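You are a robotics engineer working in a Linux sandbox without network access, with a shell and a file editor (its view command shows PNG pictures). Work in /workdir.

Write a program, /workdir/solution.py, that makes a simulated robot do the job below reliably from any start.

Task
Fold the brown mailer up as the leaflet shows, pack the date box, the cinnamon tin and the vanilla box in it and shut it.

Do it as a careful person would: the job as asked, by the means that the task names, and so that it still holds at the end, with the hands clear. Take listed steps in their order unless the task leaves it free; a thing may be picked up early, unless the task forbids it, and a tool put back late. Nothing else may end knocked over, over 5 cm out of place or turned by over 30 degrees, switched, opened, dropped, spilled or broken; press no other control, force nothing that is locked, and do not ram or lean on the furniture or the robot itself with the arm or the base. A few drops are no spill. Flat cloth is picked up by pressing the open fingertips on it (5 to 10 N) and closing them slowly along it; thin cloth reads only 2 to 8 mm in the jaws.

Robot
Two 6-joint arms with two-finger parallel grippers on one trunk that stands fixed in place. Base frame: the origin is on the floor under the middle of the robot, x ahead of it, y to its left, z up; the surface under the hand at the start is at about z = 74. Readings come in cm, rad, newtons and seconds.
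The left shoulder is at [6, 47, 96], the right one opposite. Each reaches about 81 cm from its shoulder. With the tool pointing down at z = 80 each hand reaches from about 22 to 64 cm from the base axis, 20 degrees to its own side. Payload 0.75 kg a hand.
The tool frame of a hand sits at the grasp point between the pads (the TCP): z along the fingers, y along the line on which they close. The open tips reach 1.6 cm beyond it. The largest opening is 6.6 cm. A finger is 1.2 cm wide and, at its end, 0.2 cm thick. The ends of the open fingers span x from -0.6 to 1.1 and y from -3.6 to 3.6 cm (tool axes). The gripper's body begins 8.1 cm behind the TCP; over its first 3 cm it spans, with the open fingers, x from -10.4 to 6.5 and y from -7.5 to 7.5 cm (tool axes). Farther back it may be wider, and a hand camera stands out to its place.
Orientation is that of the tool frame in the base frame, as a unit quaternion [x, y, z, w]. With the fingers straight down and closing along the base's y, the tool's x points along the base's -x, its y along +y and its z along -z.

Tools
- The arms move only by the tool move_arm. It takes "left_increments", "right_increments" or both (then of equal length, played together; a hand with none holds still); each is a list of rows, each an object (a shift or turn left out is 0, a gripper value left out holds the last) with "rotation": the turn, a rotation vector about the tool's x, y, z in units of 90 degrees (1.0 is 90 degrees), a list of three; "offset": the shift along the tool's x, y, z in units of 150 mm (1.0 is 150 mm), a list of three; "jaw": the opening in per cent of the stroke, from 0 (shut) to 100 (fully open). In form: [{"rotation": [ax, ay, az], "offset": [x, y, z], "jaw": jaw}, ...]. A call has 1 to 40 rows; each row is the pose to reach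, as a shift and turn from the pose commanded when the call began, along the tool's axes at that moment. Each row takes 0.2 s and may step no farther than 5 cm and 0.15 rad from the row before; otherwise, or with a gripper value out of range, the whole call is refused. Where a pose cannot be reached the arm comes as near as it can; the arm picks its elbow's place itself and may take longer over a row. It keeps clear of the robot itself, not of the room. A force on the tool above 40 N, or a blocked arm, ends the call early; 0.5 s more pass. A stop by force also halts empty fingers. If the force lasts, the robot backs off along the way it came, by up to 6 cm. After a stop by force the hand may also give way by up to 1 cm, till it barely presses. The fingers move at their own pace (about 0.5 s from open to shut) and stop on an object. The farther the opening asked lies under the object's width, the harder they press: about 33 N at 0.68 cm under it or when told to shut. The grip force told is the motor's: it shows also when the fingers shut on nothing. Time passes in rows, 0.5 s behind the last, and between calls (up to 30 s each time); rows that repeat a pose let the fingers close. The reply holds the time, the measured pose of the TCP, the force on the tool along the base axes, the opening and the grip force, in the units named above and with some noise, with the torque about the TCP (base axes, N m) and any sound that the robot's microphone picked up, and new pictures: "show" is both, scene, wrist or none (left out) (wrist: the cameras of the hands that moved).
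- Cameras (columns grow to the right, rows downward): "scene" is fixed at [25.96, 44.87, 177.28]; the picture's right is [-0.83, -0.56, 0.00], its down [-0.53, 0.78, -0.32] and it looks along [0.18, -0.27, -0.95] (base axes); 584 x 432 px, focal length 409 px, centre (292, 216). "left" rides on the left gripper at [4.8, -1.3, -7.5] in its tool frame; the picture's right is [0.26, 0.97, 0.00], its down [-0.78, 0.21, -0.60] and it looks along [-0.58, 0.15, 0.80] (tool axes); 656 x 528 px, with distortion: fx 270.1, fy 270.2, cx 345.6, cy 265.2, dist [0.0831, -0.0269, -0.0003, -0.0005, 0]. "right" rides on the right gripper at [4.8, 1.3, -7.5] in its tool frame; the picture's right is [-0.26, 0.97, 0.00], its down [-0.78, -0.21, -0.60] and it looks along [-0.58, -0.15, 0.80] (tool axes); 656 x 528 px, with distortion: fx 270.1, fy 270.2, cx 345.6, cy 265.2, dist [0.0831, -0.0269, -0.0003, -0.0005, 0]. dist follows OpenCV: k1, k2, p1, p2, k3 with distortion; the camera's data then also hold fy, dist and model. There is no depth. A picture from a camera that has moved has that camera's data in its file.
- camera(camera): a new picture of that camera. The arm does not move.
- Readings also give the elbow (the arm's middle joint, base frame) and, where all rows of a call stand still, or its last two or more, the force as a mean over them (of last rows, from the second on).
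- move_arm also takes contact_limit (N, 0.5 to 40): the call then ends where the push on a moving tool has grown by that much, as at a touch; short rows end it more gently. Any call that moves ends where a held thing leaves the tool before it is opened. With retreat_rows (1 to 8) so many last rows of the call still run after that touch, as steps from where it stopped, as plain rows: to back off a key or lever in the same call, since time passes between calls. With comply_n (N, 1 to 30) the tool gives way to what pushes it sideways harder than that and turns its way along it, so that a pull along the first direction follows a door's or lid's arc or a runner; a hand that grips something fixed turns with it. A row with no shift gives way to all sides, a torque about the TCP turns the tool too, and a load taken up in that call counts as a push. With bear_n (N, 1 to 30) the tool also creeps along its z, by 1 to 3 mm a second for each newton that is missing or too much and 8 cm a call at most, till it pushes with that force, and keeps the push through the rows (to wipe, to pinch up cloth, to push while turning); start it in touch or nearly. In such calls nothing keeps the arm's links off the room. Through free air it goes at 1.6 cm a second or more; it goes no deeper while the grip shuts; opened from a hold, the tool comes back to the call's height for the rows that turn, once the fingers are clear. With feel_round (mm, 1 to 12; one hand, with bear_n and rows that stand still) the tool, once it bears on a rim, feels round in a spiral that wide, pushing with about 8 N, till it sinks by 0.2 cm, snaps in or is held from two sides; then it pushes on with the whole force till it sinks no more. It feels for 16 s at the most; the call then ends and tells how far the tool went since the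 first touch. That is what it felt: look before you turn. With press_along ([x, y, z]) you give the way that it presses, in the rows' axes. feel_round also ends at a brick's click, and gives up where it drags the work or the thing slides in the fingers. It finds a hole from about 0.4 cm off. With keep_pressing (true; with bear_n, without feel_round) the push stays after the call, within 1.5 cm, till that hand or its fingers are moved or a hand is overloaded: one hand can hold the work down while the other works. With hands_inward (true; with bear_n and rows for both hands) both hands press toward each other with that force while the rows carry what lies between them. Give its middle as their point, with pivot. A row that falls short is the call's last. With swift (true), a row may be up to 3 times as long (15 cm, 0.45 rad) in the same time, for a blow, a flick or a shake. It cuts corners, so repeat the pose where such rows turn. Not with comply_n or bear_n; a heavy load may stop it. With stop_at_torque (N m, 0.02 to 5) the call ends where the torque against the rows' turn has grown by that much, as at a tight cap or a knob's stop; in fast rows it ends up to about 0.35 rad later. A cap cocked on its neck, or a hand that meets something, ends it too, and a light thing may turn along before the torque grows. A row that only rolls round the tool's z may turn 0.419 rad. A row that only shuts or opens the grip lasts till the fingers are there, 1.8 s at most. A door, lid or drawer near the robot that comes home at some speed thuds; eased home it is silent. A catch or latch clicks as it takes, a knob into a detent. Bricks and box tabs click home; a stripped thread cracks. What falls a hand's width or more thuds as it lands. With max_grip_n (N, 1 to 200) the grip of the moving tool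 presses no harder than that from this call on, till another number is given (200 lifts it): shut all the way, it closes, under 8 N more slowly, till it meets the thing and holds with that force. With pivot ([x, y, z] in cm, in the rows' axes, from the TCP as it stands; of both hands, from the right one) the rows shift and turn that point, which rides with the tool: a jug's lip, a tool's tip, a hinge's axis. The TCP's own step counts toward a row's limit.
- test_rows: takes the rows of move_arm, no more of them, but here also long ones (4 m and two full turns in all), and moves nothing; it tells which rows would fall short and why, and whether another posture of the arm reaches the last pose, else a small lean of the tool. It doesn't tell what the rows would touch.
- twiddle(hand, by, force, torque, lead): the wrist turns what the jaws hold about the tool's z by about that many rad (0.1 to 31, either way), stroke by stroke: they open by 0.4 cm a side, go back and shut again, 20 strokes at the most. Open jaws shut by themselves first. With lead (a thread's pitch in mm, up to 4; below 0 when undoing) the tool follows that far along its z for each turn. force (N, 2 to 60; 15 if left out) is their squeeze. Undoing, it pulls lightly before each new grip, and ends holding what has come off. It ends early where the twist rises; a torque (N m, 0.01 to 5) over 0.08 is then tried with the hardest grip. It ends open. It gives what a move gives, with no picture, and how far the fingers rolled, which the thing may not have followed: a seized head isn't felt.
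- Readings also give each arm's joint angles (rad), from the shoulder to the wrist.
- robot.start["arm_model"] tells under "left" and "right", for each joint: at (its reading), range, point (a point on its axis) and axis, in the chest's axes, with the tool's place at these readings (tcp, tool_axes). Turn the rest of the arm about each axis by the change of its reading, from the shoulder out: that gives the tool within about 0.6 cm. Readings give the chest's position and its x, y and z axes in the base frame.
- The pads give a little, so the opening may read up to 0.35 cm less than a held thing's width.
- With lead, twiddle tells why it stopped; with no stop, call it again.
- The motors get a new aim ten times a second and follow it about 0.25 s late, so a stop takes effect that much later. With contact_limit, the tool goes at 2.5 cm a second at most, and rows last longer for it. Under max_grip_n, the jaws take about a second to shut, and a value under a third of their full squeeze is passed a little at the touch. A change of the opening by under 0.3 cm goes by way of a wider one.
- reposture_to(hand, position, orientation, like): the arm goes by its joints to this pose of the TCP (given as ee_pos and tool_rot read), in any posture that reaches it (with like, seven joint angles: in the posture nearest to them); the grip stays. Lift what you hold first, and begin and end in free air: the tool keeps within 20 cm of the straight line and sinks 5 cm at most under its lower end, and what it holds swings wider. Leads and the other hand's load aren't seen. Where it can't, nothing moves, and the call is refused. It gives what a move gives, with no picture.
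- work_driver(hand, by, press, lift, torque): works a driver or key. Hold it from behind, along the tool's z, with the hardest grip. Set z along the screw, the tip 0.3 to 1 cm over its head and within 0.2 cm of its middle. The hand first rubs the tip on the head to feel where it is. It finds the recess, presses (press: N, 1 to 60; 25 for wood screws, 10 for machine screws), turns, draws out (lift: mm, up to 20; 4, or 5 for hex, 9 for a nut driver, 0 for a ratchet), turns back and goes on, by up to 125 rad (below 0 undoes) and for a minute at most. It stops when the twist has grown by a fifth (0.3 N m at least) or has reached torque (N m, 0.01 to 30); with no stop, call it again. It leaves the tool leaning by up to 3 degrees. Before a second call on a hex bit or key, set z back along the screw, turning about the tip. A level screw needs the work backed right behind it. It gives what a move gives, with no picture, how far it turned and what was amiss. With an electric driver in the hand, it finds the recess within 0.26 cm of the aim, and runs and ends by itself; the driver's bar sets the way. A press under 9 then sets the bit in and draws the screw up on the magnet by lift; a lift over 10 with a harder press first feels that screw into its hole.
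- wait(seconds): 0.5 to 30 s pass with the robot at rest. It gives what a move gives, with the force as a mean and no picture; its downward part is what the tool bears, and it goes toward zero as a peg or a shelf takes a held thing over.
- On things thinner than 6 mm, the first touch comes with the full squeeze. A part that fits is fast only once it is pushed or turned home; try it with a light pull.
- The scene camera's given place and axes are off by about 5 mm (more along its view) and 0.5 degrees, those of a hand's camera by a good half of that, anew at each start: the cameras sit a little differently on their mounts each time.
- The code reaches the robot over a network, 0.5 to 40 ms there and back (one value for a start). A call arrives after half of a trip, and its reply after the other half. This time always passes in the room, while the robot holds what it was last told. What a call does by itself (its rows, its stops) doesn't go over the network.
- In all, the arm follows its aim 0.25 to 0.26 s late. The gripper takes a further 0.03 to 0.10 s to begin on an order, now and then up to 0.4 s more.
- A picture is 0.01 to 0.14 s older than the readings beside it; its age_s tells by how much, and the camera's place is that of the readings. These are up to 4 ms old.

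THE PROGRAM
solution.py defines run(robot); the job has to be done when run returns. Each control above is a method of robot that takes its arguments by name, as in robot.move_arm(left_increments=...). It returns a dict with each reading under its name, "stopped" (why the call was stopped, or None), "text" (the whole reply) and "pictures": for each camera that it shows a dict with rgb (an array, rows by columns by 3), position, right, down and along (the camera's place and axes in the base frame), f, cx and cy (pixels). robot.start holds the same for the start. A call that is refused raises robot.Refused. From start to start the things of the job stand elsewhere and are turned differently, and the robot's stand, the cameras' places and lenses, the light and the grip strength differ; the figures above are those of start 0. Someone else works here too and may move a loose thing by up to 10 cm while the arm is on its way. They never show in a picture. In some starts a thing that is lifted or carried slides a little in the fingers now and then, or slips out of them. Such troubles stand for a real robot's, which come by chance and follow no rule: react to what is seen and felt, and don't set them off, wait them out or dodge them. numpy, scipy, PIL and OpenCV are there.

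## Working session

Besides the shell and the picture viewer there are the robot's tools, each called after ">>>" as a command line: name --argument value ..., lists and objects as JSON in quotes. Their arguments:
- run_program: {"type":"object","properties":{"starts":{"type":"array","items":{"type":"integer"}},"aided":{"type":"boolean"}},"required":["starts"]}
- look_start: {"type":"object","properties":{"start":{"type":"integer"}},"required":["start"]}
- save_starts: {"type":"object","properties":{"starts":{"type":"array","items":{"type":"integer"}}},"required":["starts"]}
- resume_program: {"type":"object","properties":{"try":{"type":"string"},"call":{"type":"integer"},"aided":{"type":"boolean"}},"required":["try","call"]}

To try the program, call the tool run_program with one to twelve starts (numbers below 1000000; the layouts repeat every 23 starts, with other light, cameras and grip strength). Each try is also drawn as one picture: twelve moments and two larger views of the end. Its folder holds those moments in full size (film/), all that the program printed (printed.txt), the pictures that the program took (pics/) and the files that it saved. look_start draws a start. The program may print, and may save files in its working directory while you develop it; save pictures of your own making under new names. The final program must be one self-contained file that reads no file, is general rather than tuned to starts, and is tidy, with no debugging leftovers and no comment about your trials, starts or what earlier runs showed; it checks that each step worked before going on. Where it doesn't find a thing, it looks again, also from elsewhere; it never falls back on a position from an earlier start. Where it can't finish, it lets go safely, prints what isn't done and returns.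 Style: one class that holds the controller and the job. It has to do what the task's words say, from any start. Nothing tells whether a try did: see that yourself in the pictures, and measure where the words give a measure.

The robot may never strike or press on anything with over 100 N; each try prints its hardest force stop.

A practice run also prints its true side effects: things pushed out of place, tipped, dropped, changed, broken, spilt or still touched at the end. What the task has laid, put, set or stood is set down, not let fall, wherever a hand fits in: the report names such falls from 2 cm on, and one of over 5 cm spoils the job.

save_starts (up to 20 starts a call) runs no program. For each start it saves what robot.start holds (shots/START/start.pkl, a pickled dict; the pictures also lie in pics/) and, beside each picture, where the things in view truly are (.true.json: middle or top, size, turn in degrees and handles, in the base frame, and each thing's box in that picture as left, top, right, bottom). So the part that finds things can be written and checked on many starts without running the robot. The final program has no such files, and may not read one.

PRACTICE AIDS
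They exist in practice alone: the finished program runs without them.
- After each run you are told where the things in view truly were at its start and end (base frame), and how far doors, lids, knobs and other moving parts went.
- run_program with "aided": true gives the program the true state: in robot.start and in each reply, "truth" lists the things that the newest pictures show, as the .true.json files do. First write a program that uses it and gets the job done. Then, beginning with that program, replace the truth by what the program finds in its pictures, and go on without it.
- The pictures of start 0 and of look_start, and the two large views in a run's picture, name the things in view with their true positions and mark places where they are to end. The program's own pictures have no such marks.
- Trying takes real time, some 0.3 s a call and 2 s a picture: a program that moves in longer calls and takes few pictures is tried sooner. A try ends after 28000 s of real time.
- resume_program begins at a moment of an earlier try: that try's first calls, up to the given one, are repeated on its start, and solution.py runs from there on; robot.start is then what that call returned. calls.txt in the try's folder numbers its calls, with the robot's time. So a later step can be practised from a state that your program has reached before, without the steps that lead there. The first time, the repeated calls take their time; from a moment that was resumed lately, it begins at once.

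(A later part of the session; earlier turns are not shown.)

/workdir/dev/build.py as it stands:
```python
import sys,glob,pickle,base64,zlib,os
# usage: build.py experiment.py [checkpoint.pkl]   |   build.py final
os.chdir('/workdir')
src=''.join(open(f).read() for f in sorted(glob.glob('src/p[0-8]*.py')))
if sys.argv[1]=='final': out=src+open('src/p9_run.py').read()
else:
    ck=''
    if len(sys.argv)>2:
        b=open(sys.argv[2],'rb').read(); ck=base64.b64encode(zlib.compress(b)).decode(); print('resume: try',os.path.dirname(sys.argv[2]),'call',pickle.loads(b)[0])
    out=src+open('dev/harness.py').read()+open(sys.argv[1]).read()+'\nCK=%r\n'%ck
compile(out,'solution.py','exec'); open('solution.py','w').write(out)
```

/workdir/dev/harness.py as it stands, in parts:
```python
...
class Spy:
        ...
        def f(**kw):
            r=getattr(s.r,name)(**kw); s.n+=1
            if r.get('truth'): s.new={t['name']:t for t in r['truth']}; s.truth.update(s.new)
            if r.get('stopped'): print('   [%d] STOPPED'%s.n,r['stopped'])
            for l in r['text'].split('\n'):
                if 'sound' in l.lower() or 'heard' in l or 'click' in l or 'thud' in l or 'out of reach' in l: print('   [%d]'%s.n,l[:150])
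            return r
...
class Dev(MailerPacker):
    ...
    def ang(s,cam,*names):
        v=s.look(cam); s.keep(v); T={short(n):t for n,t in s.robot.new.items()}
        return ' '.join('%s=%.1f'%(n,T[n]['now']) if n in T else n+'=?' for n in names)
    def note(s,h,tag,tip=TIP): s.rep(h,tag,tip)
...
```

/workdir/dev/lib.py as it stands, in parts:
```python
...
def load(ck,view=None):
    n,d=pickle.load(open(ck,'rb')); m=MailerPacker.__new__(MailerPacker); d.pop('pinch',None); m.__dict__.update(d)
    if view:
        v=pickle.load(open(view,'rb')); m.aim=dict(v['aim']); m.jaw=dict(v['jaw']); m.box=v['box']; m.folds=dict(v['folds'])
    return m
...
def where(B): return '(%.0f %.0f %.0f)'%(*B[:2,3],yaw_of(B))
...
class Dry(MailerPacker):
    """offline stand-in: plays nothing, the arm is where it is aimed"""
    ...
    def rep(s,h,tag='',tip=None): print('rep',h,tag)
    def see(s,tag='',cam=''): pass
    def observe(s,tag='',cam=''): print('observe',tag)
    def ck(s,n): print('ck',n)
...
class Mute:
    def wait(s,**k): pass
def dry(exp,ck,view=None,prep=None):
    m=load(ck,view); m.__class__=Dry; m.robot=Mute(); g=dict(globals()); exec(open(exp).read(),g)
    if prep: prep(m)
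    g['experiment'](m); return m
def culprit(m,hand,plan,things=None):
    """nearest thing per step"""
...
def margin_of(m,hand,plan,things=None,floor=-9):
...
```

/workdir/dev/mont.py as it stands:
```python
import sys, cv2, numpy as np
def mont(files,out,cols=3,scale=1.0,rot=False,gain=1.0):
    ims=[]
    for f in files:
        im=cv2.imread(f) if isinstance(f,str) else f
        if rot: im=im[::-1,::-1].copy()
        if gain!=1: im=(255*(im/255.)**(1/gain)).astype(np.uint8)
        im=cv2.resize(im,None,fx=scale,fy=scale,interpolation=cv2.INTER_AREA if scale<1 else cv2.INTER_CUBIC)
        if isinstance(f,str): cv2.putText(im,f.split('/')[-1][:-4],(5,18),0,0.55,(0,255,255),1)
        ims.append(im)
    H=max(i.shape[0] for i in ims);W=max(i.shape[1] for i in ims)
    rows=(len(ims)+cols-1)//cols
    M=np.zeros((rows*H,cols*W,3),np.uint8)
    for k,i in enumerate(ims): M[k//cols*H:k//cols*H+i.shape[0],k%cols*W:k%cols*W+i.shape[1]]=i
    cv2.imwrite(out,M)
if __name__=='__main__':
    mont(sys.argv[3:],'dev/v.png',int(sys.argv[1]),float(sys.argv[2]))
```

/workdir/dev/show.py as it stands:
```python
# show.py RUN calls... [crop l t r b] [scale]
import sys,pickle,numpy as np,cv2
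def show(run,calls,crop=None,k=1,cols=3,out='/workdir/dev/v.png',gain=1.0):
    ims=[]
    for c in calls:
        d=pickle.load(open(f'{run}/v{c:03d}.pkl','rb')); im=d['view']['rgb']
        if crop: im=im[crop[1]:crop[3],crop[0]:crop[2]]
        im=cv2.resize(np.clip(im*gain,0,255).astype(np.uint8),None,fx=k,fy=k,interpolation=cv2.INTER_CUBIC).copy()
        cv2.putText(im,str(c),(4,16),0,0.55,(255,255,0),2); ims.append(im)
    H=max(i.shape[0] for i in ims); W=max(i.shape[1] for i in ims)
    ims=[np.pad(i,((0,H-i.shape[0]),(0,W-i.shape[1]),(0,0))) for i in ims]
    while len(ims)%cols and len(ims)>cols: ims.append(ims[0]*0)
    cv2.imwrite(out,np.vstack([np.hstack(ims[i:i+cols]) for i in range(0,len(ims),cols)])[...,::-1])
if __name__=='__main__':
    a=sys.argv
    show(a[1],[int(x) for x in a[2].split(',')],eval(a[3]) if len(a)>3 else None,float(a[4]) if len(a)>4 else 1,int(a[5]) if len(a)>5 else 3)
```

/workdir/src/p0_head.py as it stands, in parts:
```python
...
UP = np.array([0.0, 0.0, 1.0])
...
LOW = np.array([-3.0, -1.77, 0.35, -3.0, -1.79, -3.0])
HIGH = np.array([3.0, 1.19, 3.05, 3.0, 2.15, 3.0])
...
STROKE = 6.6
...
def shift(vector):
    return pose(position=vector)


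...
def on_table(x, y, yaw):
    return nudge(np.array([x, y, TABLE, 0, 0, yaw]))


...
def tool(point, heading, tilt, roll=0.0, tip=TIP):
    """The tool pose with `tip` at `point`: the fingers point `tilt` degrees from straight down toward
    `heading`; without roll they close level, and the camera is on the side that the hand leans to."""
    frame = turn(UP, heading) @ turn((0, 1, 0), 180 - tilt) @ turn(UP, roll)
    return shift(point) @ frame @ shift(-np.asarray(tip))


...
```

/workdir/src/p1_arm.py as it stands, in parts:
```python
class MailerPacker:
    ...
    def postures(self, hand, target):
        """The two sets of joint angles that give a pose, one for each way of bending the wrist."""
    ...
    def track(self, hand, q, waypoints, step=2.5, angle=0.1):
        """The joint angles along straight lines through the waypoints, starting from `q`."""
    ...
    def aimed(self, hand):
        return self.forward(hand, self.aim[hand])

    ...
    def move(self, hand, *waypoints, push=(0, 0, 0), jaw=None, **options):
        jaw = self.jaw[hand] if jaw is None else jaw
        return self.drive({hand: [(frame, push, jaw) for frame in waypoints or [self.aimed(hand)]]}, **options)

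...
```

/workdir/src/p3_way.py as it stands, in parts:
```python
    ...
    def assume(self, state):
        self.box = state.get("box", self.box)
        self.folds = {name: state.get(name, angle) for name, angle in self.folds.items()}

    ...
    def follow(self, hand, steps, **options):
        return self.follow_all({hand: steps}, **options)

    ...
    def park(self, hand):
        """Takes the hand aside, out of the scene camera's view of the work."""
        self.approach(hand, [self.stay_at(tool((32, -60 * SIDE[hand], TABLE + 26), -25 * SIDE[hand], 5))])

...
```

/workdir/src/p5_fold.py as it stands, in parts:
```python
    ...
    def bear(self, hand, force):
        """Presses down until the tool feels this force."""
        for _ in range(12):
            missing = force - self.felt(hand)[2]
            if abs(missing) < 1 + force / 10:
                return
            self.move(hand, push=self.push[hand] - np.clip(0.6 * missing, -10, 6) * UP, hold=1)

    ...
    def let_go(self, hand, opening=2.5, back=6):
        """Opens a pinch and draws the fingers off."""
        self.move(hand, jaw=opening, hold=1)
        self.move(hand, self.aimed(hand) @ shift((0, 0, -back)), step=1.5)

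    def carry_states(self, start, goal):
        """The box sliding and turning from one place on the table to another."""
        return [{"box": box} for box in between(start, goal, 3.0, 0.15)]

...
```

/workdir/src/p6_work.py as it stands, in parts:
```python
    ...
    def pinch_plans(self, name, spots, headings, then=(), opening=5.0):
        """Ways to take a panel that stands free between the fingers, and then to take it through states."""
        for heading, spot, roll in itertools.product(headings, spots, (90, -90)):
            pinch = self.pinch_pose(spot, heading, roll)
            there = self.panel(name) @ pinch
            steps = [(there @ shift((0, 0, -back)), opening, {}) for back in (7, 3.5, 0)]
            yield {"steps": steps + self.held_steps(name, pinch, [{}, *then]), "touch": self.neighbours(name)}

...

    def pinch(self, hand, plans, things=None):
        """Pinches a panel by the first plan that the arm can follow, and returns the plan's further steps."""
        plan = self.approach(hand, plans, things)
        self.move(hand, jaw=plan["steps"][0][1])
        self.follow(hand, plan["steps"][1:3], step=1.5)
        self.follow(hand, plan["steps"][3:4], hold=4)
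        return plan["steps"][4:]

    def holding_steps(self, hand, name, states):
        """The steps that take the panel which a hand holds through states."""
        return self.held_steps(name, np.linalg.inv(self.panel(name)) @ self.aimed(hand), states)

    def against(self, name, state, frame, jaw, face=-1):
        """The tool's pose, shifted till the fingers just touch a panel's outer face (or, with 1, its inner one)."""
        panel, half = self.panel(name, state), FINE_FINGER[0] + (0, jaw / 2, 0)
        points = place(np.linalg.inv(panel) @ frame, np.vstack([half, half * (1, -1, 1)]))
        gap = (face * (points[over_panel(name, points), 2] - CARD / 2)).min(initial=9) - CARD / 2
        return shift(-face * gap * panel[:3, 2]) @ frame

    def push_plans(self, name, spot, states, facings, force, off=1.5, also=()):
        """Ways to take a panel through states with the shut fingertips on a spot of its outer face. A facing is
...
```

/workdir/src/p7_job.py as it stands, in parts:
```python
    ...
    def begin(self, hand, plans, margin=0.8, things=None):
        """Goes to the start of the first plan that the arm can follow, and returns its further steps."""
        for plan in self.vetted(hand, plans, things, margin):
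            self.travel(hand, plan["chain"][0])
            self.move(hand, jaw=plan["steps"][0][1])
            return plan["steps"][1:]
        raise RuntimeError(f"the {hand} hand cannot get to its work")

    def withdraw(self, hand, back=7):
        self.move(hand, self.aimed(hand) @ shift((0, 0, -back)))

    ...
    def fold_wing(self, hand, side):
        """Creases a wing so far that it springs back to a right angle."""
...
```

```bash
cd /workdir
cat >> src/p7_job.py <<'E'

    # ------------------------------------------------------------------------------------------ the lid

    def crease_flap(self):
        """Bends the tuck flap over, so far that it springs back half of the way and stays springy."""
        states = [{"flap": angle, "lid": 0.1 * angle} for angle in np.linspace(0, 110, 12)[1:]]
        steps = self.pinch("right", self.pinch_plans("flap", [(-6.0, 29.5)], (-25, -10, -40), states, 4.0))
        self.note("right", "flap pinched")
        self.follow("right", steps[:5], step=1.2, hold=1); self.note("right", self.ang("scene", "flap", "lid", "back"))
        self.follow("right", steps[5:], step=1.2, hold=1); self.note("right", self.ang("scene", "flap", "lid", "back"))
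        self.robot.wait(seconds=8)
        self.follow("right", steps[-2:4:-1], step=1.5)
        self.let_go("right", 3, 6)
        self.assume({"flap": 55, "lid": 0})
        self.observe()

    def backstop_plans(self):
        """Ways to set the left fingertips, wide apart, against the back wall."""
        for tilt, heading, roll in itertools.product((45, 55, 35), (-90,), (180, 0)):
            frame = self.box @ tool((0, 6.3, 5.0), heading, tilt, roll)
            frame = self.against("back", {}, frame, STROKE)
            yield {"steps": [(shift(back * self.box[:3, 1] + rise * UP) @ frame, STROKE, {}) for back, rise in ((3, 4), (1.5, 0), (0, 0))],
                   "touch": ["back"]}

    def tuck_plans(self):
        """Ways to bring the lid down with a fingertip on its flap, and to steer the flap in behind the front wall."""
        path = np.array([(self.folds["lid"], self.folds["flap"]), (22, 70), (38, 88), (47, 110), (57, 111), (67, 107)])
        states = [{"lid": lid, "flap": flap} for lid, flap in
                  np.c_[[np.interp(np.linspace(0, 5, 16), range(6), column) for column in path.T]].T]
        facings = [((20, first, roll), (heading, tilt, roll)) for heading, tilt in ((55, 60), (45, 60), (35, 60), (45, 50))
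                   for first in (55, 65) for roll in (180, 0, 90, -90)]
        return self.push_plans("flap", (0, 29.9), states, facings, 3.0)
E
cat > dev/e26.py <<'E'
def experiment(m):
    m.pinch('left',m.pinch_plans('front',[(3,-10.5)],(120,110,130,90))); m.move('left',push=-12*UP,hold=1); m.observe('held')
    m.crease_flap(); m.ck('flap')
    m.fold_wing('right','left'); m.park('right'); m.ck('wing2')
    m.move('left'); m.let_go('left',4,7); m.park('left'); m.observe('free'); m.ck('free')
    S=m.begin('left',m.backstop_plans(),0.3); m.follow('left',S,step=0.8,hold=1); m.rep('left','stop')
    S=m.begin('right',m.tuck_plans(),0.3); m.follow('right',S[:2],step=1.0,hold=1); m.ck('touch')
    for k in range(2,17,3):
        m.follow('right',S[k:k+3],step=0.8,hold=1); s=S[k+2][2]; m.rep('right','want %.0f %.0f '%(s['lid'],s['flap'])+m.ang('scene','lid','flap','back','front','Lwing','Rwing'))
    m.see('','right'); m.ck('tucked')
    m.move('right',m.aimed('right')); m.withdraw('right'); m.observe('released'); m.see('','right'); m.ck('released')
E
cd dev; python3 -c "
from lib import *
dry('e26.py','../runs/049_start1/ck_packed.pkl')"
```

```text
observe heldTraceback (most recent call last):
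  File "<string>", line 3, in <module>
    dry('e26.py','../runs/049_start1/ck_packed.pkl')
    ~~~^^^^^^^^^^^^^^^^^^^^^^^^^^^^^^^^^^^^^^^^^^^^^
  File "/workdir/dev/lib.py", line 63, in dry
    g['experiment'](m); return m
    ~~~~~~~~~~~~~~~^^^
  File "<string>", line 3, in experiment
  File "src", line 1126, in crease_flap
  File "src", line 893, in pinch
  File "src", line 632, in approach
RuntimeError: the right hand cannot get to its work
```

```bash
cd /workdir/dev; cat > t10.py <<'E'
from lib import *
m=load('../runs/049_start1/ck_packed.pkl'); m.__class__=Dry; m.robot=Mute()
print(where(m.box),{k:round(v) for k,v in m.folds.items() if abs(v)>2})
m.pinch('left',m.pinch_plans('front',[(3,-10.5)],(120,110,130,90)))
print(np.linalg.inv(m.box)@m.aimed('left'))
states = [{"flap": angle, "lid": 0.1 * angle} for angle in np.linspace(0, 110, 12)[1:]]
for p in m.pinch_plans("flap", [(-6.0, 29.5)], (-25, -10, -40), states, 4.0): print(culprit(m,'right',p))
E
python3 t10.py
```

```text
(31 12 59) {'front': 88, 'back': 91, 'left front ear': 90, 'left back ear': 90, 'left outer': 90, 'left top': 79, 'left inner': 100, 'left wing': 13, 'right front ear': 90, 'right back ear': 90, 'right outer': 90, 'right top': 80, 'right inner': 99, 'right wing': 100}
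[[-1.    0.    0.    3.4 ]
 [-0.    1.    0.04 -6.37]
 [-0.    0.04 -1.    6.1 ]
 [ 0.    0.    0.    1.  ]]
lee -0.62 Lwing 6.1 | Lwing 5.4 | Lwing 4.6 | Lwing 4.6 | Lwing 4.6 | Lwing 4.5 | Lwing 4.3 | Lwing 4.1 | Lwing 3.9 | Lwing 3.7 | Lwing 3.4 | Lwing 3.2 | Louter 2.8 | none 2.2 | none 0.2
lee -0.01 Lwing 6.0 | Lwing 5.3 | Lwing 3.6 | Lwing 3.6 | Lwing 3.5 | Lwing 3.4 | Lwing 3.1 | Lwing 2.7 | Lwing 2.2 | Lwing 1.7 | Lwing 1.4 | Lwing 1.2 | Lwing 1.0 | Lwing 0.7 | Lwing 0.5
lee -0.12 Lwing 5.4 | Lwing 4.7 | Lwing 2.3 | Lwing 2.3 | Lwing 2.3 | Lwing 2.2 | Lwing 2.1 | Lwing 2.0 | Lwing 2.0 | Lwing 1.9 | Lwing 1.8 | Lwing 1.7 | Lwing 1.6 | Lwing 0.6 | Lwing 0.1
lee 0.38 Lwing 5.2 | Lwing 3.8 | Lwing 1.7 | Lwing 1.7 | Lwing 1.5 | Lwing 1.2 | Lwing 1.1 | Lwing 0.7 | Lwing 0.2 | Lwing 0.1 | Lwing 0.1 | Lwing -0.1 | Lwing -0.3 | Lwing -0.5 | Lwing -0.6
lee -1.31 Lwing 7.3 | Lwing 5.7 | Lwing 5.0 | Lwing 5.0 | Lwing 5.0 | Lwing 4.9 | Lwing 4.9 | Lwing 4.9 | Lwing 4.8 | Lwing 4.7 | things 4.3 | things 4.1 | Linner 2.1 | Ltop 1.6 | front 1.5
lee -0.23 Lwing 7.0 | Lwing 5.6 | Lwing 5.0 | Lwing 5.0 | Lwing 5.0 | Lwing 5.0 | Lwing 4.9 | Lwing 4.7 | Lwing 4.3 | Lwing 4.0 | Lwing 3.6 | Lwing 3.2 | Linner 2.1 | Louter 0.9 | Louter 1.0
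```

```bash
cd /workdir/dev; cat > t10.py <<'E'
from lib import *
m=load('../runs/049_start1/ck_packed.pkl'); m.__class__=Dry; m.robot=Mute()
for box in ((31,12,59),(32,13,66),(36,10,60),(38,8,45),(38,8,30)):
  m.box=on_table(*box[:2],np.radians(box[2])); m.park('left')
  m.pinch('left',m.pinch_plans('front',[(1,-10)],(90,)))
  print(box)
  for top in (105,):
    states = [{"flap": angle, "lid": 0.1 * angle} for angle in np.linspace(0, top, 12)[1:]]
    for hd in (-15,-25,-35,-45,-55):
      o=[]
      for p in m.pinch_plans("flap", [(-6.0, 29.3)], (hd,), states, 4.0):
        path=[s[0] for s in p['steps']]
        for q in m.postures('right',path[0]):
            ch=m.track('right',q,path,99,9)[1:]; L=np.minimum(ch-LOW,HIGH-ch); i,j=np.unravel_index(L.argmin(),L.shape)
            o.append('%.2f(s%d j%d sw%.1f)'%(L.min(),i,j,np.abs(np.diff(ch,axis=0)).max()))
        o.append('m %.1f |'%margin_of(m,'right',p)[0])
      print(' ',hd,*o)
E
python3 t10.py
```

```text
(31, 12, 59)
  -15 -0.32(s11 j3 sw0.4) -2.21(s14 j5 sw0.4) m -9.0 | -2.22(s14 j5 sw0.4) 0.51(s14 j1 sw0.4) m -0.3 |
  -25 -0.67(s10 j3 sw0.7) -2.30(s14 j5 sw0.7) m -9.0 | -2.31(s14 j5 sw0.8) 0.45(s14 j1 sw0.8) m -9.0 |
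  -35 -1.49(s7 j5 sw1.5) -2.70(s14 j3 sw1.5) m -9.0 | 0.37(s14 j1 sw1.2) -2.68(s14 j3 sw1.2) m -9.0 |
  -45 -1.14(s10 j5 sw0.6) -2.50(s14 j3 sw0.6) m -9.0 | 0.30(s14 j1 sw0.5) -2.49(s14 j3 sw0.5) m 0.6 |
  -55 -0.98(s12 j5 sw0.4) -2.34(s14 j3 sw0.4) m -9.0 | 0.21(s14 j1 sw0.3) -2.34(s14 j3 sw0.3) m -0.5 |
(32, 13, 66)
  -15 -0.60(s10 j3 sw0.4) -2.33(s14 j5 sw0.4) m -9.0 | -2.34(s14 j5 sw0.4) 0.48(s14 j1 sw0.4) m -0.3 |
  -25 -0.99(s8 j3 sw1.0) -2.42(s14 j5 sw1.0) m -9.0 | -2.43(s14 j5 sw1.1) 0.40(s14 j1 sw1.1) m -9.0 |
  -35 -1.29(s7 j5 sw1.1) -2.51(s14 j3 sw1.1) m -9.0 | 0.32(s14 j1 sw1.0) -2.50(s14 j3 sw1.0) m -9.0 |
  -45 -1.00(s10 j5 sw0.5) -2.35(s14 j3 sw0.5) m -9.0 | 0.23(s14 j1 sw0.5) -2.34(s14 j3 sw0.5) m 0.6 |
  -55 -0.84(s11 j5 sw0.3) -2.22(s14 j3 sw0.3) m -9.0 | 0.12(s14 j1 sw0.3) -2.22(s14 j3 sw0.3) m -0.5 |Traceback (most recent call last):
  File "/workdir/dev/t10.py", line 5, in <module>
    m.pinch('left',m.pinch_plans('front',[(1,-10)],(90,)))
    ~~~~~~~^^^^^^^^^^^^^^^^^^^^^^^^^^^^^^^^^^^^^^^^^^^^^^^
  File "src", line 893, in pinch
  File "src", line 632, in approach
RuntimeError: the left hand cannot get to its work
```

```bash
cd /workdir; python3 - <<'E'
import re
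s=open('src/p6_work.py').read()
old=s[s.index('    def pinch(self'):s.index('    def holding_steps')]
new='''    def pinch(self, hand, plans, things=None, margin=0.8):
        """Pinches a panel by the first plan that the arm can follow, and returns the plan's further steps."""
        steps = self.begin(hand, plans, margin, things)
        self.follow(hand, steps[:2], step=1.5)
        self.follow(hand, steps[2:3], hold=4)
        return steps[3:]

'''
open('src/p6_work.py','w').write(s.replace(old,new))
s=open('src/p7_job.py').read()
s=s.replace('np.linspace(0, 110, 12)','np.linspace(0, 106, 12)').replace('[(-6.0, 29.5)], (-25, -10, -40), states, 4.0))','[(-6.2, 29.5)], (-45, -50, -10), states, 4.0), margin=0.3)')
open('src/p7_job.py','w').write(s)
E
sed -i "s/\[(3,-10.5)\],(120,110,130,90)/[(1,-10)],(90,)/" dev/e26.py
cd dev; python3 -c "
from lib import *
dry('e26.py','../runs/049_start1/ck_packed.pkl')"
```

```text
observe held
rep right flap pinched
rep right 
rep right 
observe 
ck flap
rep right wing 12 
rep right wing 47 
rep right wing 82 
rep right wing 117 
rep right wing 152 
observe 
ck wing2
observe free
ck freeTraceback (most recent call last):
  File "<string>", line 3, in <module>
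    dry('e26.py','../runs/049_start1/ck_packed.pkl')
    ~~~^^^^^^^^^^^^^^^^^^^^^^^^^^^^^^^^^^^^^^^^^^^^^
  File "/workdir/dev/lib.py", line 63, in dry
    g['experiment'](m); return m
    ~~~~~~~~~~~~~~~^^^
  File "<string>", line 6, in experiment
  File "src", line 1004, in begin
RuntimeError: the left hand cannot get to its work
```

```bash
cd /workdir/dev; cat > t10.py <<'E'
from lib import *
m=load('../runs/049_start1/ck_free.pkl'); m.__class__=Dry; m.robot=Mute(); m.folds['flap']=55
for box in ((31,12,59),(35,12,60),(36,12,45),(37,12,30),(38,10,15)):
  m.box=on_table(*box[:2],np.radians(box[2])); print(box)
  print(' stop',[ '%.1f/%.2f'%margin_of(m,'left',p) for p in m.backstop_plans()])
  print(' tuck',[ '%.1f/%.2f'%margin_of(m,'right',p) for p in m.tuck_plans()])
m.box=on_table(31,12,np.radians(59))
for p in list(m.backstop_plans())[:4]: print(culprit(m,'left',p))
for p in list(m.tuck_plans())[:4]: print(culprit(m,'right',p))
E
python3 t10.py
```

```text
(31, 12, 59)
 stop ['-0.5/0.43', '-0.5/0.42', '-0.5/0.41', '-0.5/0.42', '-0.5/0.32', '-1.3/0.33']
 tuck ['0.3/0.21', '0.4/0.22', '0.5/0.20', '0.5/0.23', '0.3/0.21', '0.4/0.22', '0.5/0.20', '0.5/0.23', '0.5/0.31', '0.5/0.31', '0.5/0.30', '0.5/0.32', '0.5/0.31', '0.5/0.31', '0.5/0.30', '0.5/0.32', '0.5/0.37', '0.6/0.38', '0.3/0.37', '0.5/0.34', '0.5/0.37', '0.6/0.38', '0.3/0.37', '0.5/0.39', '0.5/0.33', '0.5/0.33', '0.6/0.32', '0.6/0.34', '0.5/0.33', '0.5/0.33', '0.6/0.32', '0.6/0.34']
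(35, 12, 60)
 stop ['-0.5/0.44', '-0.5/0.43', '-0.5/0.45', '-0.5/0.46', '-0.5/0.30', '-1.3/0.30']
 tuck ['0.3/0.08', '0.4/0.09', '0.5/0.06', '0.5/0.10', '0.3/0.08', '0.4/0.09', '0.5/0.06', '0.5/0.10', '0.5/0.21', '0.5/0.21', '0.5/0.20', '0.5/0.22', '0.5/0.21', '0.5/0.21', '0.5/0.20', '0.5/0.22', '0.5/0.29', '0.6/0.30', '0.3/0.29', '0.5/0.30', '0.5/0.29', '0.6/0.30', '0.3/0.29', '0.5/0.30', '0.5/0.23', '0.5/0.23', '0.6/0.21', '0.6/0.24', '0.5/0.23', '0.5/0.23', '0.6/0.21', '0.6/0.24']
(36, 12, 45)
 stop ['-0.5/0.08', '0.4/0.44', '-0.5/0.04', '-0.0/0.35', '-9.0/-0.07', '-9.0/-0.30']
 tuck ['-9.0/-1.63', '0.4/0.28', '0.5/0.27', '-9.0/-0.51', '-9.0/0.00', '0.4/0.10', '0.5/0.14', '0.5/0.26', '-9.0/-1.77', '0.5/0.34', '0.5/0.33', '-9.0/-0.60', '-9.0/0.00', '0.5/0.17', '0.5/0.22', '0.5/0.26', '-9.0/-2.03', '0.6/0.36', '0.3/0.34', '-9.0/-0.76', '-9.0/-0.04', '0.6/0.26', '0.3/0.24', '0.5/0.26', '-9.0/-1.34', '0.5/0.37', '0.6/0.36', '-9.0/-0.16', '-9.0/0.00', '-9.0/-0.18', '-9.0/-0.09', '0.6/0.20']
(37, 12, 30)
 stop ['1.1/0.45', '0.4/0.45', '1.4/0.33', '1.3/0.41', '0.1/0.08', '-1.3/0.06']
 tuck ['-9.0/-2.12', '-9.0/-0.35', '-9.0/-0.55', '-9.0/-0.71', '-9.0/-1.14', '0.4/0.04', '0.5/0.03', '-9.0/-1.53', '0.5/0.22', '0.5/0.08', '0.5/0.30', '0.5/0.39', '-9.0/-0.92', '0.5/0.23', '0.5/0.21', '-9.0/-1.18', '-9.0/-0.52', '-9.0/-0.03', '-9.0/-0.12', '-9.0/-0.63', '-9.0/-0.52', '0.6/0.38', '0.3/0.34', '-9.0/-0.63', '-9.0/-1.50', '0.5/0.34', '0.6/0.27', '-9.0/-0.15', '-9.0/-1.68', '-9.0/0.00', '-9.0/-0.15', '-9.0/-1.95']
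(38, 10, 15)
 stop ['1.1/0.48', '0.4/0.47', '1.4/0.54', '1.3/0.54', '0.1/0.44', '-1.3/0.45']
 tuck ['-9.0/-0.68', '0.4/0.33', '0.5/0.33', '-9.0/-0.88', '-9.0/-0.68', '0.4/0.45', '0.5/0.45', '-9.0/-0.88', '-9.0/-0.27', '0.5/0.46', '0.5/0.46', '-9.0/-0.31', '-9.0/-0.27', '0.5/0.50', '0.5/0.51', '-9.0/-0.31', '0.5/0.30', '0.6/0.47', '0.3/0.49', '0.5/0.32', '0.5/0.30', '0.6/0.50', '0.3/0.51', '0.5/0.32', '-9.0/-0.85', '-9.0/-0.71', '-9.0/-0.21', '-9.0/-0.95', '-9.0/-0.85', '-9.0/0.02', '0.6/0.17', '-9.0/-0.95']
lee 0.43 none -0.5 | none -0.5 | none -0.5
lee 0.42 none 0.5 | none -0.5 | none -0.5
lee 0.41 none -0.5 | none -0.5 | none -0.5
lee 0.42 none -0.5 | none -0.5 | none -0.5
lee 0.21 lid 5.7 | flap 3.2 | flap 2.4 | flap 2.6 | flap 2.8 | flap 3.1 | flap 3.4 | lid 3.2 | lid 2.9 | lid 2.6 | lid 2.3 | lid 2.0 | lid 1.8 | lid 1.9 | lid 1.8 | front 1.7 | front 1.0 | front 0.3
lee 0.22 lid 5.5 | flap 1.8 | flap 1.3 | flap 1.5 | flap 1.7 | flap 2.0 | flap 2.3 | flap 2.5 | flap 2.6 | lid 2.6 | lid 2.3 | lid 2.0 | lid 1.8 | lid 1.7 | lid 1.8 | front 1.7 | front 1.0 | front 0.4
lee 0.20 lid 6.6 | flap 2.9 | flap 2.2 | flap 1.8 | flap 1.7 | flap 1.8 | flap 2.1 | flap 2.4 | flap 2.6 | lid 2.4 | lid 2.1 | lid 1.8 | lid 1.8 | lid 1.9 | lid 1.9 | front 1.7 | front 1.2 | front 0.5
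lee 0.23 lid 6.6 | flap 2.9 | flap 2.5 | flap 2.5 | flap 2.7 | flap 2.9 | lid 3.0 | lid 2.9 | lid 3.0 | lid 2.6 | lid 2.5 | lid 2.1 | lid 2.0 | lid 1.9 | lid 2.0 | front 1.7 | front 1.2 | front 0.5
```

```bash
cd /workdir; python3 - <<'E'
s=open('src/p7_job.py').read()
s=s.replace('itertools.product((45, 55, 35), (-90,), (180, 0))','itertools.product((50, 45), (-90,), (180, 0))')
s=s.replace('''facings = [((20, first, roll), (heading, tilt, roll)) for heading, tilt in ((55, 60), (45, 60), (35, 60), (45, 50))
                   for first in (55, 65) for roll in (180, 0, 90, -90)]''','''facings = [((first, 45, roll), (last, 65, roll)) for first, last in ((60, 75), (40, 55), (20, 45)) for roll in (0, 180, 90, -90)]''')
open('src/p7_job.py','w').write(s)
E
cd dev; cat > t10.py <<'E'
from lib import *
m=load('../runs/049_start1/ck_free.pkl'); m.__class__=Dry; m.robot=Mute(); m.folds['flap']=55
for box in ((35,14,25),(35,13,10),(35,12,0),(34,13,-15)):
  m.box=on_table(*box[:2],np.radians(box[2])); print(box)
  print(' hold',[ '%.1f/%.2f'%margin_of(m,'left',p) for p in m.pinch_plans('front',[(1,-10)],(90,))])
  print(' stop',[ '%.1f/%.2f'%margin_of(m,'left',p) for p in m.backstop_plans()])
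  print(' tuck',[ '%.1f/%.2f'%margin_of(m,'right',p) for p in m.tuck_plans()])
E
python3 t10.py
```

```text
(35, 14, 25)
 hold ['1.7/0.38', '1.7/0.39']
 stop ['1.3/0.38', '1.2/0.40', '1.1/0.42', '0.4/0.42']
 tuck ['0.4/0.29', '0.3/0.28', '0.4/0.28', '0.4/0.20', '0.3/0.36', '-9.0/-2.34', '0.4/0.36', '-9.0/-1.06', '-9.0/-0.23', '-9.0/-0.49', '-9.0/-0.17', '-9.0/-0.63']
(35, 13, 10)
 hold ['1.8/0.37', '1.9/0.38']
 stop ['1.3/0.50', '1.2/0.50', '1.1/0.48', '0.4/0.47']
 tuck ['0.4/0.40', '-9.0/-0.02', '0.4/0.41', '-9.0/-0.07', '-9.0/-0.02', '-9.0/-0.27', '-9.0/-0.03', '-9.0/-0.31', '-9.0/-0.15', '-9.0/-0.15', '-9.0/-0.15', '-9.0/-0.15']
(35, 12, 0)
 hold ['2.1/0.36', '2.1/0.38']
 stop ['1.3/0.54', '1.2/0.54', '1.1/0.54', '0.4/0.54']
 tuck ['-9.0/-0.04', '-9.0/-2.67', '-9.0/-0.05', '-9.0/-1.32', '0.3/0.28', '0.3/0.17', '0.4/0.33', '0.4/0.19', '-9.0/-0.15', '-9.0/-0.15', '-9.0/-0.15', '-9.0/-0.15']
(34, 13, -15)
 hold ['2.1/0.45', '2.1/0.47']
 stop ['1.3/0.59', '1.2/0.59', '1.1/0.59', '0.4/0.59']
 tuck ['0.4/0.23', '0.3/0.05', '0.4/0.25', '0.3/0.07', '-9.0/-0.15', '-9.0/-0.15', '-9.0/-0.15', '-9.0/-0.15', '-9.0/-0.15', '-9.0/-0.15', '-9.0/-0.15', '-9.0/-0.15']
```

```bash
cd /workdir; python3 - <<'E'
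s=open('dev/e26.py').read()
s=s.replace("    m.move('left'); m.let_go('left',4,7)","    m.follow('left',m.holding_steps('left','front',m.carry_states(m.box,on_table(35,14,np.radians(22)))),step=1.5,hold=1); m.let_go('left',4,7)")
s=s.replace("m.tuck_plans(),0.3","m.tuck_plans(),0.1")
s+='''    S=m.begin('right',m.push_plans('lid',(0,23.5),[{'lid':a,'flap':np.interp(a,(60,90),(107,90))} for a in np.linspace(m.folds['lid'],90,6)],[((60,30,r),(60,30,r)) for r in (0,180)],5,also=['flap']),0.0)
    m.follow('right',S,step=0.6,hold=1); m.rep('right','shut'); m.see(); m.bear('right',10); m.rep('right','pressed'); m.see(); m.robot.wait(seconds=15)
    m.move('right'); m.withdraw('right'); m.withdraw('left'); m.park('right'); m.park('left'); m.observe('end'); m.robot.wait(seconds=20); m.see(); m.ck('end')
'''
open('dev/e26.py','w').write(s)
E
cd dev; python3 -c "
from lib import *
Dry.bear=lambda *a:0
dry('e26.py','../runs/049_start1/ck_packed.pkl')" | tail -8; cd ..; python3 dev/build.py dev/e26.py runs/049_start1/ck_packed.pkl
```

```text
rep right wing 82 
rep right wing 117 
rep right wing 152 
observe 
ck wing2
observe free
ck free
rep left stop
resume: try runs/049_start1 call 399Traceback (most recent call last):
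  File "<string>", line 4, in <module>
    dry('e26.py','../runs/049_start1/ck_packed.pkl')
    ~~~^^^^^^^^^^^^^^^^^^^^^^^^^^^^^^^^^^^^^^^^^^^^^
  File "/workdir/dev/lib.py", line 63, in dry
    g['experiment'](m); return m
    ~~~~~~~~~~~~~~~^^^
  File "<string>", line 7, in experiment
  File "src", line 1004, in begin
RuntimeError: the right hand cannot get to its work
```

```bash
cd /workdir/dev; cat > t10.py <<'E'
from lib import *
m=load('../runs/049_start1/ck_free.pkl'); m.__class__=Dry; m.robot=Mute(); m.folds['flap']=55
m.box=on_table(35,14,np.radians(22))
S=m.begin('left',m.backstop_plans(),0.3); m.follow('left',S)
for p in list(m.tuck_plans())[:4]: print(culprit(m,'right',p))
E
python3 t10.py
```

```text
lee 0.31 lid 7.8 | lid 3.8 | lid 3.8 | lid 3.7 | lid 3.5 | lid 3.3 | lid 2.9 | lid 3.0 | lid 3.1 | lid 3.0 | lid 3.0 | lid 2.8 | lid 2.8 | lid 2.7 | front 2.3 | front 1.6 | front 1.0 | front 0.4
lee 0.30 lid 7.8 | lid 3.8 | lid 3.9 | lid 3.7 | lid 3.5 | lid 3.3 | lid 2.9 | lid 3.0 | lid 3.1 | lid 3.0 | lid 3.0 | lid 2.9 | lid 2.8 | lid 2.8 | front 2.3 | front 1.6 | front 1.0 | front 0.3
lee 0.31 lid 7.3 | lid 3.8 | lid 3.4 | lid 3.4 | lid 3.3 | lid 2.8 | lid 3.2 | lid 3.1 | lid 3.1 | lid 3.2 | lid 3.1 | lid 2.7 | lid 2.7 | lid 2.7 | front 2.4 | front 1.8 | front 1.1 | front 0.4
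lee 0.15 lid 7.3 | lid 3.8 | lid 3.5 | lid 3.5 | lid 3.3 | lid 2.8 | lid 3.2 | lid 3.1 | lid 3.1 | lid 3.2 | lid 3.0 | lid 2.7 | lid 2.7 | lid 2.7 | front 2.4 | front 1.8 | front 1.1 | front 0.4
```

```bash
cd /workdir; sed -i 's/(47, 110), (57, 111), (67, 107)\])/(47, 110), (56, 112), (64, 109)])/' src/p7_job.py; cd dev; python3 -c "
from lib import *
Dry.bear=lambda *a:0
dry('e26.py','../runs/049_start1/ck_packed.pkl')" | tail -4; cd ..; python3 dev/build.py dev/e26.py runs/049_start1/ck_packed.pkl
```

```text
rep right shut
rep right pressed
observe end
ck end
resume: try runs/049_start1 call 399
```

>>> resume_program --try "runs/049_start1" --call 399 --aided true

```text
start 1: the program ran to its end; ended at 712 s after 75 calls; force stops 0; side effects: none; picture: runs/050_start1/film.png
truly, at the start (base frame, cm): brown mailer middle [34.6, 19.7, 74.1], turned -80.0 degrees; date box middle [52.7, -15.7, 76.4], turned 149.0 degrees; brown mailer inside top [35.0, 19.8, 74.3], turned -80.0 degrees; cinnamon tin middle [48.8, -23.3, 76.4], turned 153.0 degrees; vanilla box middle [45.2, -30.1, 76.4], turned 156.0 degrees; brown mailer right inner wall middle [38.5, -1.8, 74.1], turned to 0.0 degrees (shut 90.0, open 0.0); brown mailer right wall top middle [37.8, 2.0, 74.1], turned to 0.0 degrees (shut 90.0, open 0.0); brown mailer right outer wall middle [37.1, 6.0, 74.1], turned to -0.0 degrees (shut 90.0, open 0.0); brown mailer front wall middle [25.0, 18.0, 74.1], turned to 0.0 degrees (shut 90.0, open 0.0); brown mailer right front ear middle [27.4, 5.4, 74.1], turned to -0.0 degrees (shut 90.0, open 0.0); goods board middle [49.0, -22.8, 74.8], turned 152.0 degrees; brown mailer back wall middle [44.2, 21.5, 74.1], turned to -0.0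 degrees (shut 90.0, open 0.0); brown mailer right back ear middle [46.4, 8.9, 74.1], turned to 0.0 degrees (shut 90.0, open 0.0); brown mailer left front ear middle [22.8, 30.5, 74.1], turned to -0.0 degrees (shut 90.0, open 0.0); brown mailer left outer wall middle [32.1, 33.5, 74.1], turned to 0.0 degrees (shut 90.0, open 0.0); brown mailer left back ear middle [41.8, 34.0, 74.1], turned to 0.0 degrees (shut 90.0, open 0.0)
truly, at the end (base frame, cm): brown mailer middle [35.3, 13.6, 74.1], turned 23.0 degrees; vanilla box middle [37.3, 13.2, 78.4], turned -152.0 degrees; brown mailer back wall middle [32.9, 19.1, 77.8], turned to 91.1 degrees (shut 90.0, open 0.0); brown mailer lid middle [33.0, 19.0, 87.4], turned to -0.6 degrees (shut 90.0, open 0.0); brown mailer front wall middle [37.9, 7.6, 77.8], turned to 84.0 degrees (shut 90.0, open 0.0); brown mailer right lid wing middle [42.1, 20.0, 87.4], turned to 99.5 degrees (shut 90.0, open 0.0); brown mailer right inner wall middle [44.2, 17.3, 78.0], turned to 98.5 degrees (shut 90.0, open 0.0); brown mailer left inner wall middle [26.5, 9.8, 78.0], turned to 100.4 degrees (shut 90.0, open 0.0); brown mailer right wall top middle [44.5, 17.5, 81.5], turned to 80.9 degrees (shut 90.0, open 0.0); brown mailer left lid wing middle [25.6, 12.9, 87.4], turned to 90.1 degrees (shut 90.0, open 0.0); brown mailer left wall top middle [26.1, 9.6, 81.5], turned to 78.9 degrees (shut 90.0, open 0.0); brown mailer right outer wall middle [44.8, 17.6, 77.8], turned to 89.7 degrees (shut 90.0, open 0.0); brown mailer left outer wall middle [25.8, 9.5, 77.8], turned to 89.7 degrees (shut 90.0, open 0.0); brown mailer left front ear middle [27.6, 6.2, 77.9], turned to 89.7 degrees (shut 90.0, open 0.0); brown mailer tuck flap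 middle [34.1, 16.3, 94.9], turned to 63.0 degrees (shut 90.0, open 0.0); goods board middle [49.0, -22.8, 74.8], turned 152.0 degrees
truly, parts that move: brown mailer right inner wall turns from 90 (shut) to 0 (open) degrees: 0 at the start, 0 to 99.4 on the way, 98.5 at the end; brown mailer right wall top turns from 90 (shut) to 0 (open) degrees: 0 at the start, 0 to 80.9 on the way, 80.9 at the end; brown mailer right outer wall turns from 90 (shut) to 0 (open) degrees: -0 at the start, -0 to 89.7 on the way, 89.7 at the end; brown mailer front wall turns from 90 (shut) to 0 (open) degrees: 0 at the start, 0 to 88.1 on the way, 84 at the end; brown mailer right front ear turns from 90 (shut) to 0 (open) degrees: -0 at the start, -0 to -0 on the way, -0 at the end; brown mailer back wall turns from 90 (shut) to 0 (open) degrees: -0 at the start, -0 to 91.1 on the way, 91.1 at the end; brown mailer right back ear turns from 90 (shut) to 0 (open) degrees: 0 at the start, 0 to 89.6 on the way, 89.6 at the end; brown mailer left front ear turns from 90 (shut) to 0 (open) degrees: -0 at the start, -0 to 90 on the way, 89.7 at the end
ing=99.6 Lwing=? lid=4.5 back=91.1 r tip [-10.08  -0.23  13.58] err [0.15 0.07 0.22] F [-4.   0.6  0.8] w 0.0
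   [433] wing 117 Rwing=? Lwing=? lid=-2.8 back=91.0 r tip [-7.08  0.95 14.25] err [0.11 0.32 0.2 ] F [-4.52  0.87  0.2 ] w 0.0
   [435] wing 152 Rwing=? Lwing=? lid=-6.6 back=89.3 r tip [-4.79  3.93 14.82] err [0.04 0.35 0.09] F [-2.94 -1.32 -0.31] w 0.0
   [439]  back=89 front=84 Lfrontear=90 Linner=100 Louter=90 Ltop=79 Rbackear=90 Rinner=99 Rwing=100 Router=90 Rtop=81 | box off [ 0.  0. -0.] [ 0.  0. -0.]
== ck wing2 call 441 t=670
   [448] free Rwing=100 flap=61 | box off [-0.2 -0.2 -0. ] [0. 0. 1.]
== ck free call 448 t=679
   [455] stop l tip [0.06 6.79 5.02] err [0.06 0.07 0.02] F [-0.51  1.85  0.9 ] w 6.53
== ck touch call 459 t=700
   [461] want 22 70 lid=11.8 flap=89.7 back=91.1 front=84.0 Lwing=? Rwing=99.5 r tip [-0.14 -2.38 18.38] err [-0.14  0.16 -0.66] F [3.72 3.08 0.61] w 0.0
   [463] want 38 88 lid=-0.6 flap=63.0 back=91.1 front=84.0 Lwing=? Rwing=99.5 r tip [-0.72 -4.1  14.26] err [-0.72  0.72 -0.42] F [0.77 0.54 1.1 ] w 0.0
   [465] want 47 110 lid=-0.6 flap=63.0 back=91.1 front=84.0 Lwing=? Rwing=99.5 r tip [-1.03 -3.44 11.37] err [-1.03  0.94 -0.35] F [-1.5  -0.44  1.4 ] w 0.0
   [467] want 56 112 lid=-0.6 flap=63.0 back=91.1 front=84.0 Lwing=? Rwing=99.5 r tip [-0.9  -3.68  9.97] err [-0.9   1.15 -0.01] F [-1.33  1.22  0.6 ] w 0.0
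   [469] want 64 109 lid=-0.6 flap=63.0 back=91.1 front=84.0 Lwing=? Rwing=99.5 r tip [-0.78 -4.19  8.57] err [-0.78  1.11  0.12] F [-2.79 -0.65  1.49] w 0.0
   [470]  back=91 front=84 Linner=100 Lwing=90 Ltop=79 Rinner=98 Rwing=100 Router=90 Rtop=81 flap=63 | box off [0. 0. 0.] [-0. -0.  0.]
== ck tucked call 470 t=709
   [473] released back=91 front=84 Linner=100 Lwing=90 Ltop=79 Rinner=98 Rwing=100 Router=90 Rtop=81 flap=63 | box off [0. 0. 0.] [-0. -0.  0.]
   [474]  back=91 front=84 Lfrontear=90 Linner=100 Lwing=90 Louter=90 Ltop=79 Rinner=98 Rwing=100 Router=90 Rtop=81 flap=63 | box off [ 0.  0. -0.] [ 0. -0. -0.]
== ck released call 474 t=711
    try: experiment(m)
         ~~~~~~~~~~^^^
  File "solution.py", line 1232, in experiment
    S=m.begin('right',m.push_plans('lid',(0,23.5),[{'lid':a,'flap':np.interp(a,(60,90),(107,90))} for a in np.linspace(m.folds['lid'],90,6)],[((60,30,r),(60,30,r)) for r in (0,180)],5,also=['flap']),0.0)
  File "solution.py", line 1004, in begin
    raise RuntimeError(f"the {hand} hand cannot get to its work")
RuntimeError: the right hand cannot get to its work
```

```bash
cd /workdir; head -12 runs/050_start1/printed.txt; ls runs/050_start1/*.pkl | tr '\n' ' '; python3 dev/show.py runs/050_start1 412,414,461,463 "(280,150,480,350)" 2.2 4
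```

```text
   [406] held back=89 front=84 Lfrontear=90 Linner=100 Louter=90 Ltop=79 Rbackear=90 Rinner=99 Rwing=100 Router=90 Rtop=80 | box off [0.  0.7 0.1] [1. 1. 0.]
   [411] flap pinched r tip [-6.18  6.8  23.72] err [ 0.02 -0.02  0.24] F [-3.97 -0.79  1.1 ] w 0.18
   [413] flap=46.0 lid=4.9 back=89.1 r tip [-6.03  1.94 22.34] err [ 0.17 -0.27  0.45] F [-3.91 -2.05  4.29] w 0.22
   [415] flap=106.1 lid=9.0 back=89.1 r tip [-6.1   0.33 17.59] err [ 0.1  -0.22  0.16] F [-2.62 -0.32  2.2 ] w 0.22
   [420]  back=89 front=84 Lfrontear=90 Linner=100 Lwing=13 Louter=90 Ltop=79 Rbackear=90 Rinner=99 Router=90 Rtop=80 flap=61 | box off [ 0. -0.  0.] [-0. -0.  0.]
== ck flap call 420 t=634
   [427] wing 12 Rwing=99.6 Lwing=12.9 lid=? back=89.2 r tip [-14.27   5.63  14.5 ] err [ 0.01 -0.07 -0.2 ] F [ 1.72  1.99 -0.99] w 0.0
   [429] wing 47 Rwing=99.6 Lwing=51.4 lid=8.4 back=91.1 r tip [-12.76   0.71  13.42] err [ 0.11 -0.42 -0.28] F [ 1.43  1.7  -0.99] w 0.0
   [431] wing 82 Rwing=99.6 Lwing=? lid=4.5 back=91.1 r tip [-10.08  -0.23  13.58] err [0.15 0.07 0.22] F [-4.   0.6  0.8] w 0.0
   [433] wing 117 Rwing=? Lwing=? lid=-2.8 back=91.0 r tip [-7.08  0.95 14.25] err [0.11 0.32 0.2 ] F [-4.52  0.87  0.2 ] w 0.0
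   [435] wing 152 Rwing=? Lwing=? lid=-6.6 back=89.3 r tip [-4.79  3.93 14.82] err [0.04 0.35 0.09] F [-2.94 -1.32 -0.31] w 0.0
   [439]  back=89 front=84 Lfrontear=90 Linner=100 Louter=90 Ltop=79 Rbackear=90 Rinner=99 Rwing=100 Router=90 Rtop=81 | box off [ 0.  0. -0.] [ 0.  0. -0.]
runs/050_start1/ck_flap.pkl runs/050_start1/ck_free.pkl runs/050_start1/ck_released.pkl runs/050_start1/ck_touch.pkl runs/050_start1/ck_tucked.pkl runs/050_start1/ck_wing2.pkl runs/050_start1/log.pkl runs/050_start1/v406.pkl runs/050_start1/v413.pkl runs/050_start1/v415.pkl runs/050_start1/v420.pkl runs/050_start1/v427.pkl runs/050_start1/v429.pkl runs/050_start1/v431.pkl runs/050_start1/v433.pkl runs/050_start1/v435.pkl runs/050_start1/v439.pkl runs/050_start1/v448.pkl runs/050_start1/v461.pkl runs/050_start1/v463.pkl runs/050_start1/v465.pkl runs/050_start1/v467.pkl runs/050_start1/v469.pkl runs/050_start1/v470.pkl runs/050_start1/v473.pkl runs/050_start1/v474.pkl Traceback (most recent call last):
  File "/workdir/dev/show.py", line 16, in <module>
    show(a[1],[int(x) for x in a[2].split(',')],eval(a[3]) if len(a)>3 else None,float(a[4]) if len(a)>4 else 1,int(a[5]) if len(a)>5 else 3)
    ~~~~^^^^^^^^^^^^^^^^^^^^^^^^^^^^^^^^^^^^^^^^^^^^^^^^^^^^^^^^^^^^^^^^^^^^^^^^^^^^^^^^^^^^^^^^^^^^^^^^^^^^^^^^^^^^^^^^^^^^^^^^^^^^^^^^^^^^^
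  File "/workdir/dev/show.py", line 6, in show
    d=pickle.load(open(f'{run}/v{c:03d}.pkl','rb')); im=d['view']['rgb']
                  ~~~~^^^^^^^^^^^^^^^^^^^^^^^^^^^^
FileNotFoundError: [Errno 2] No such file or directory: 'runs/050_start1/v412.pkl'
```

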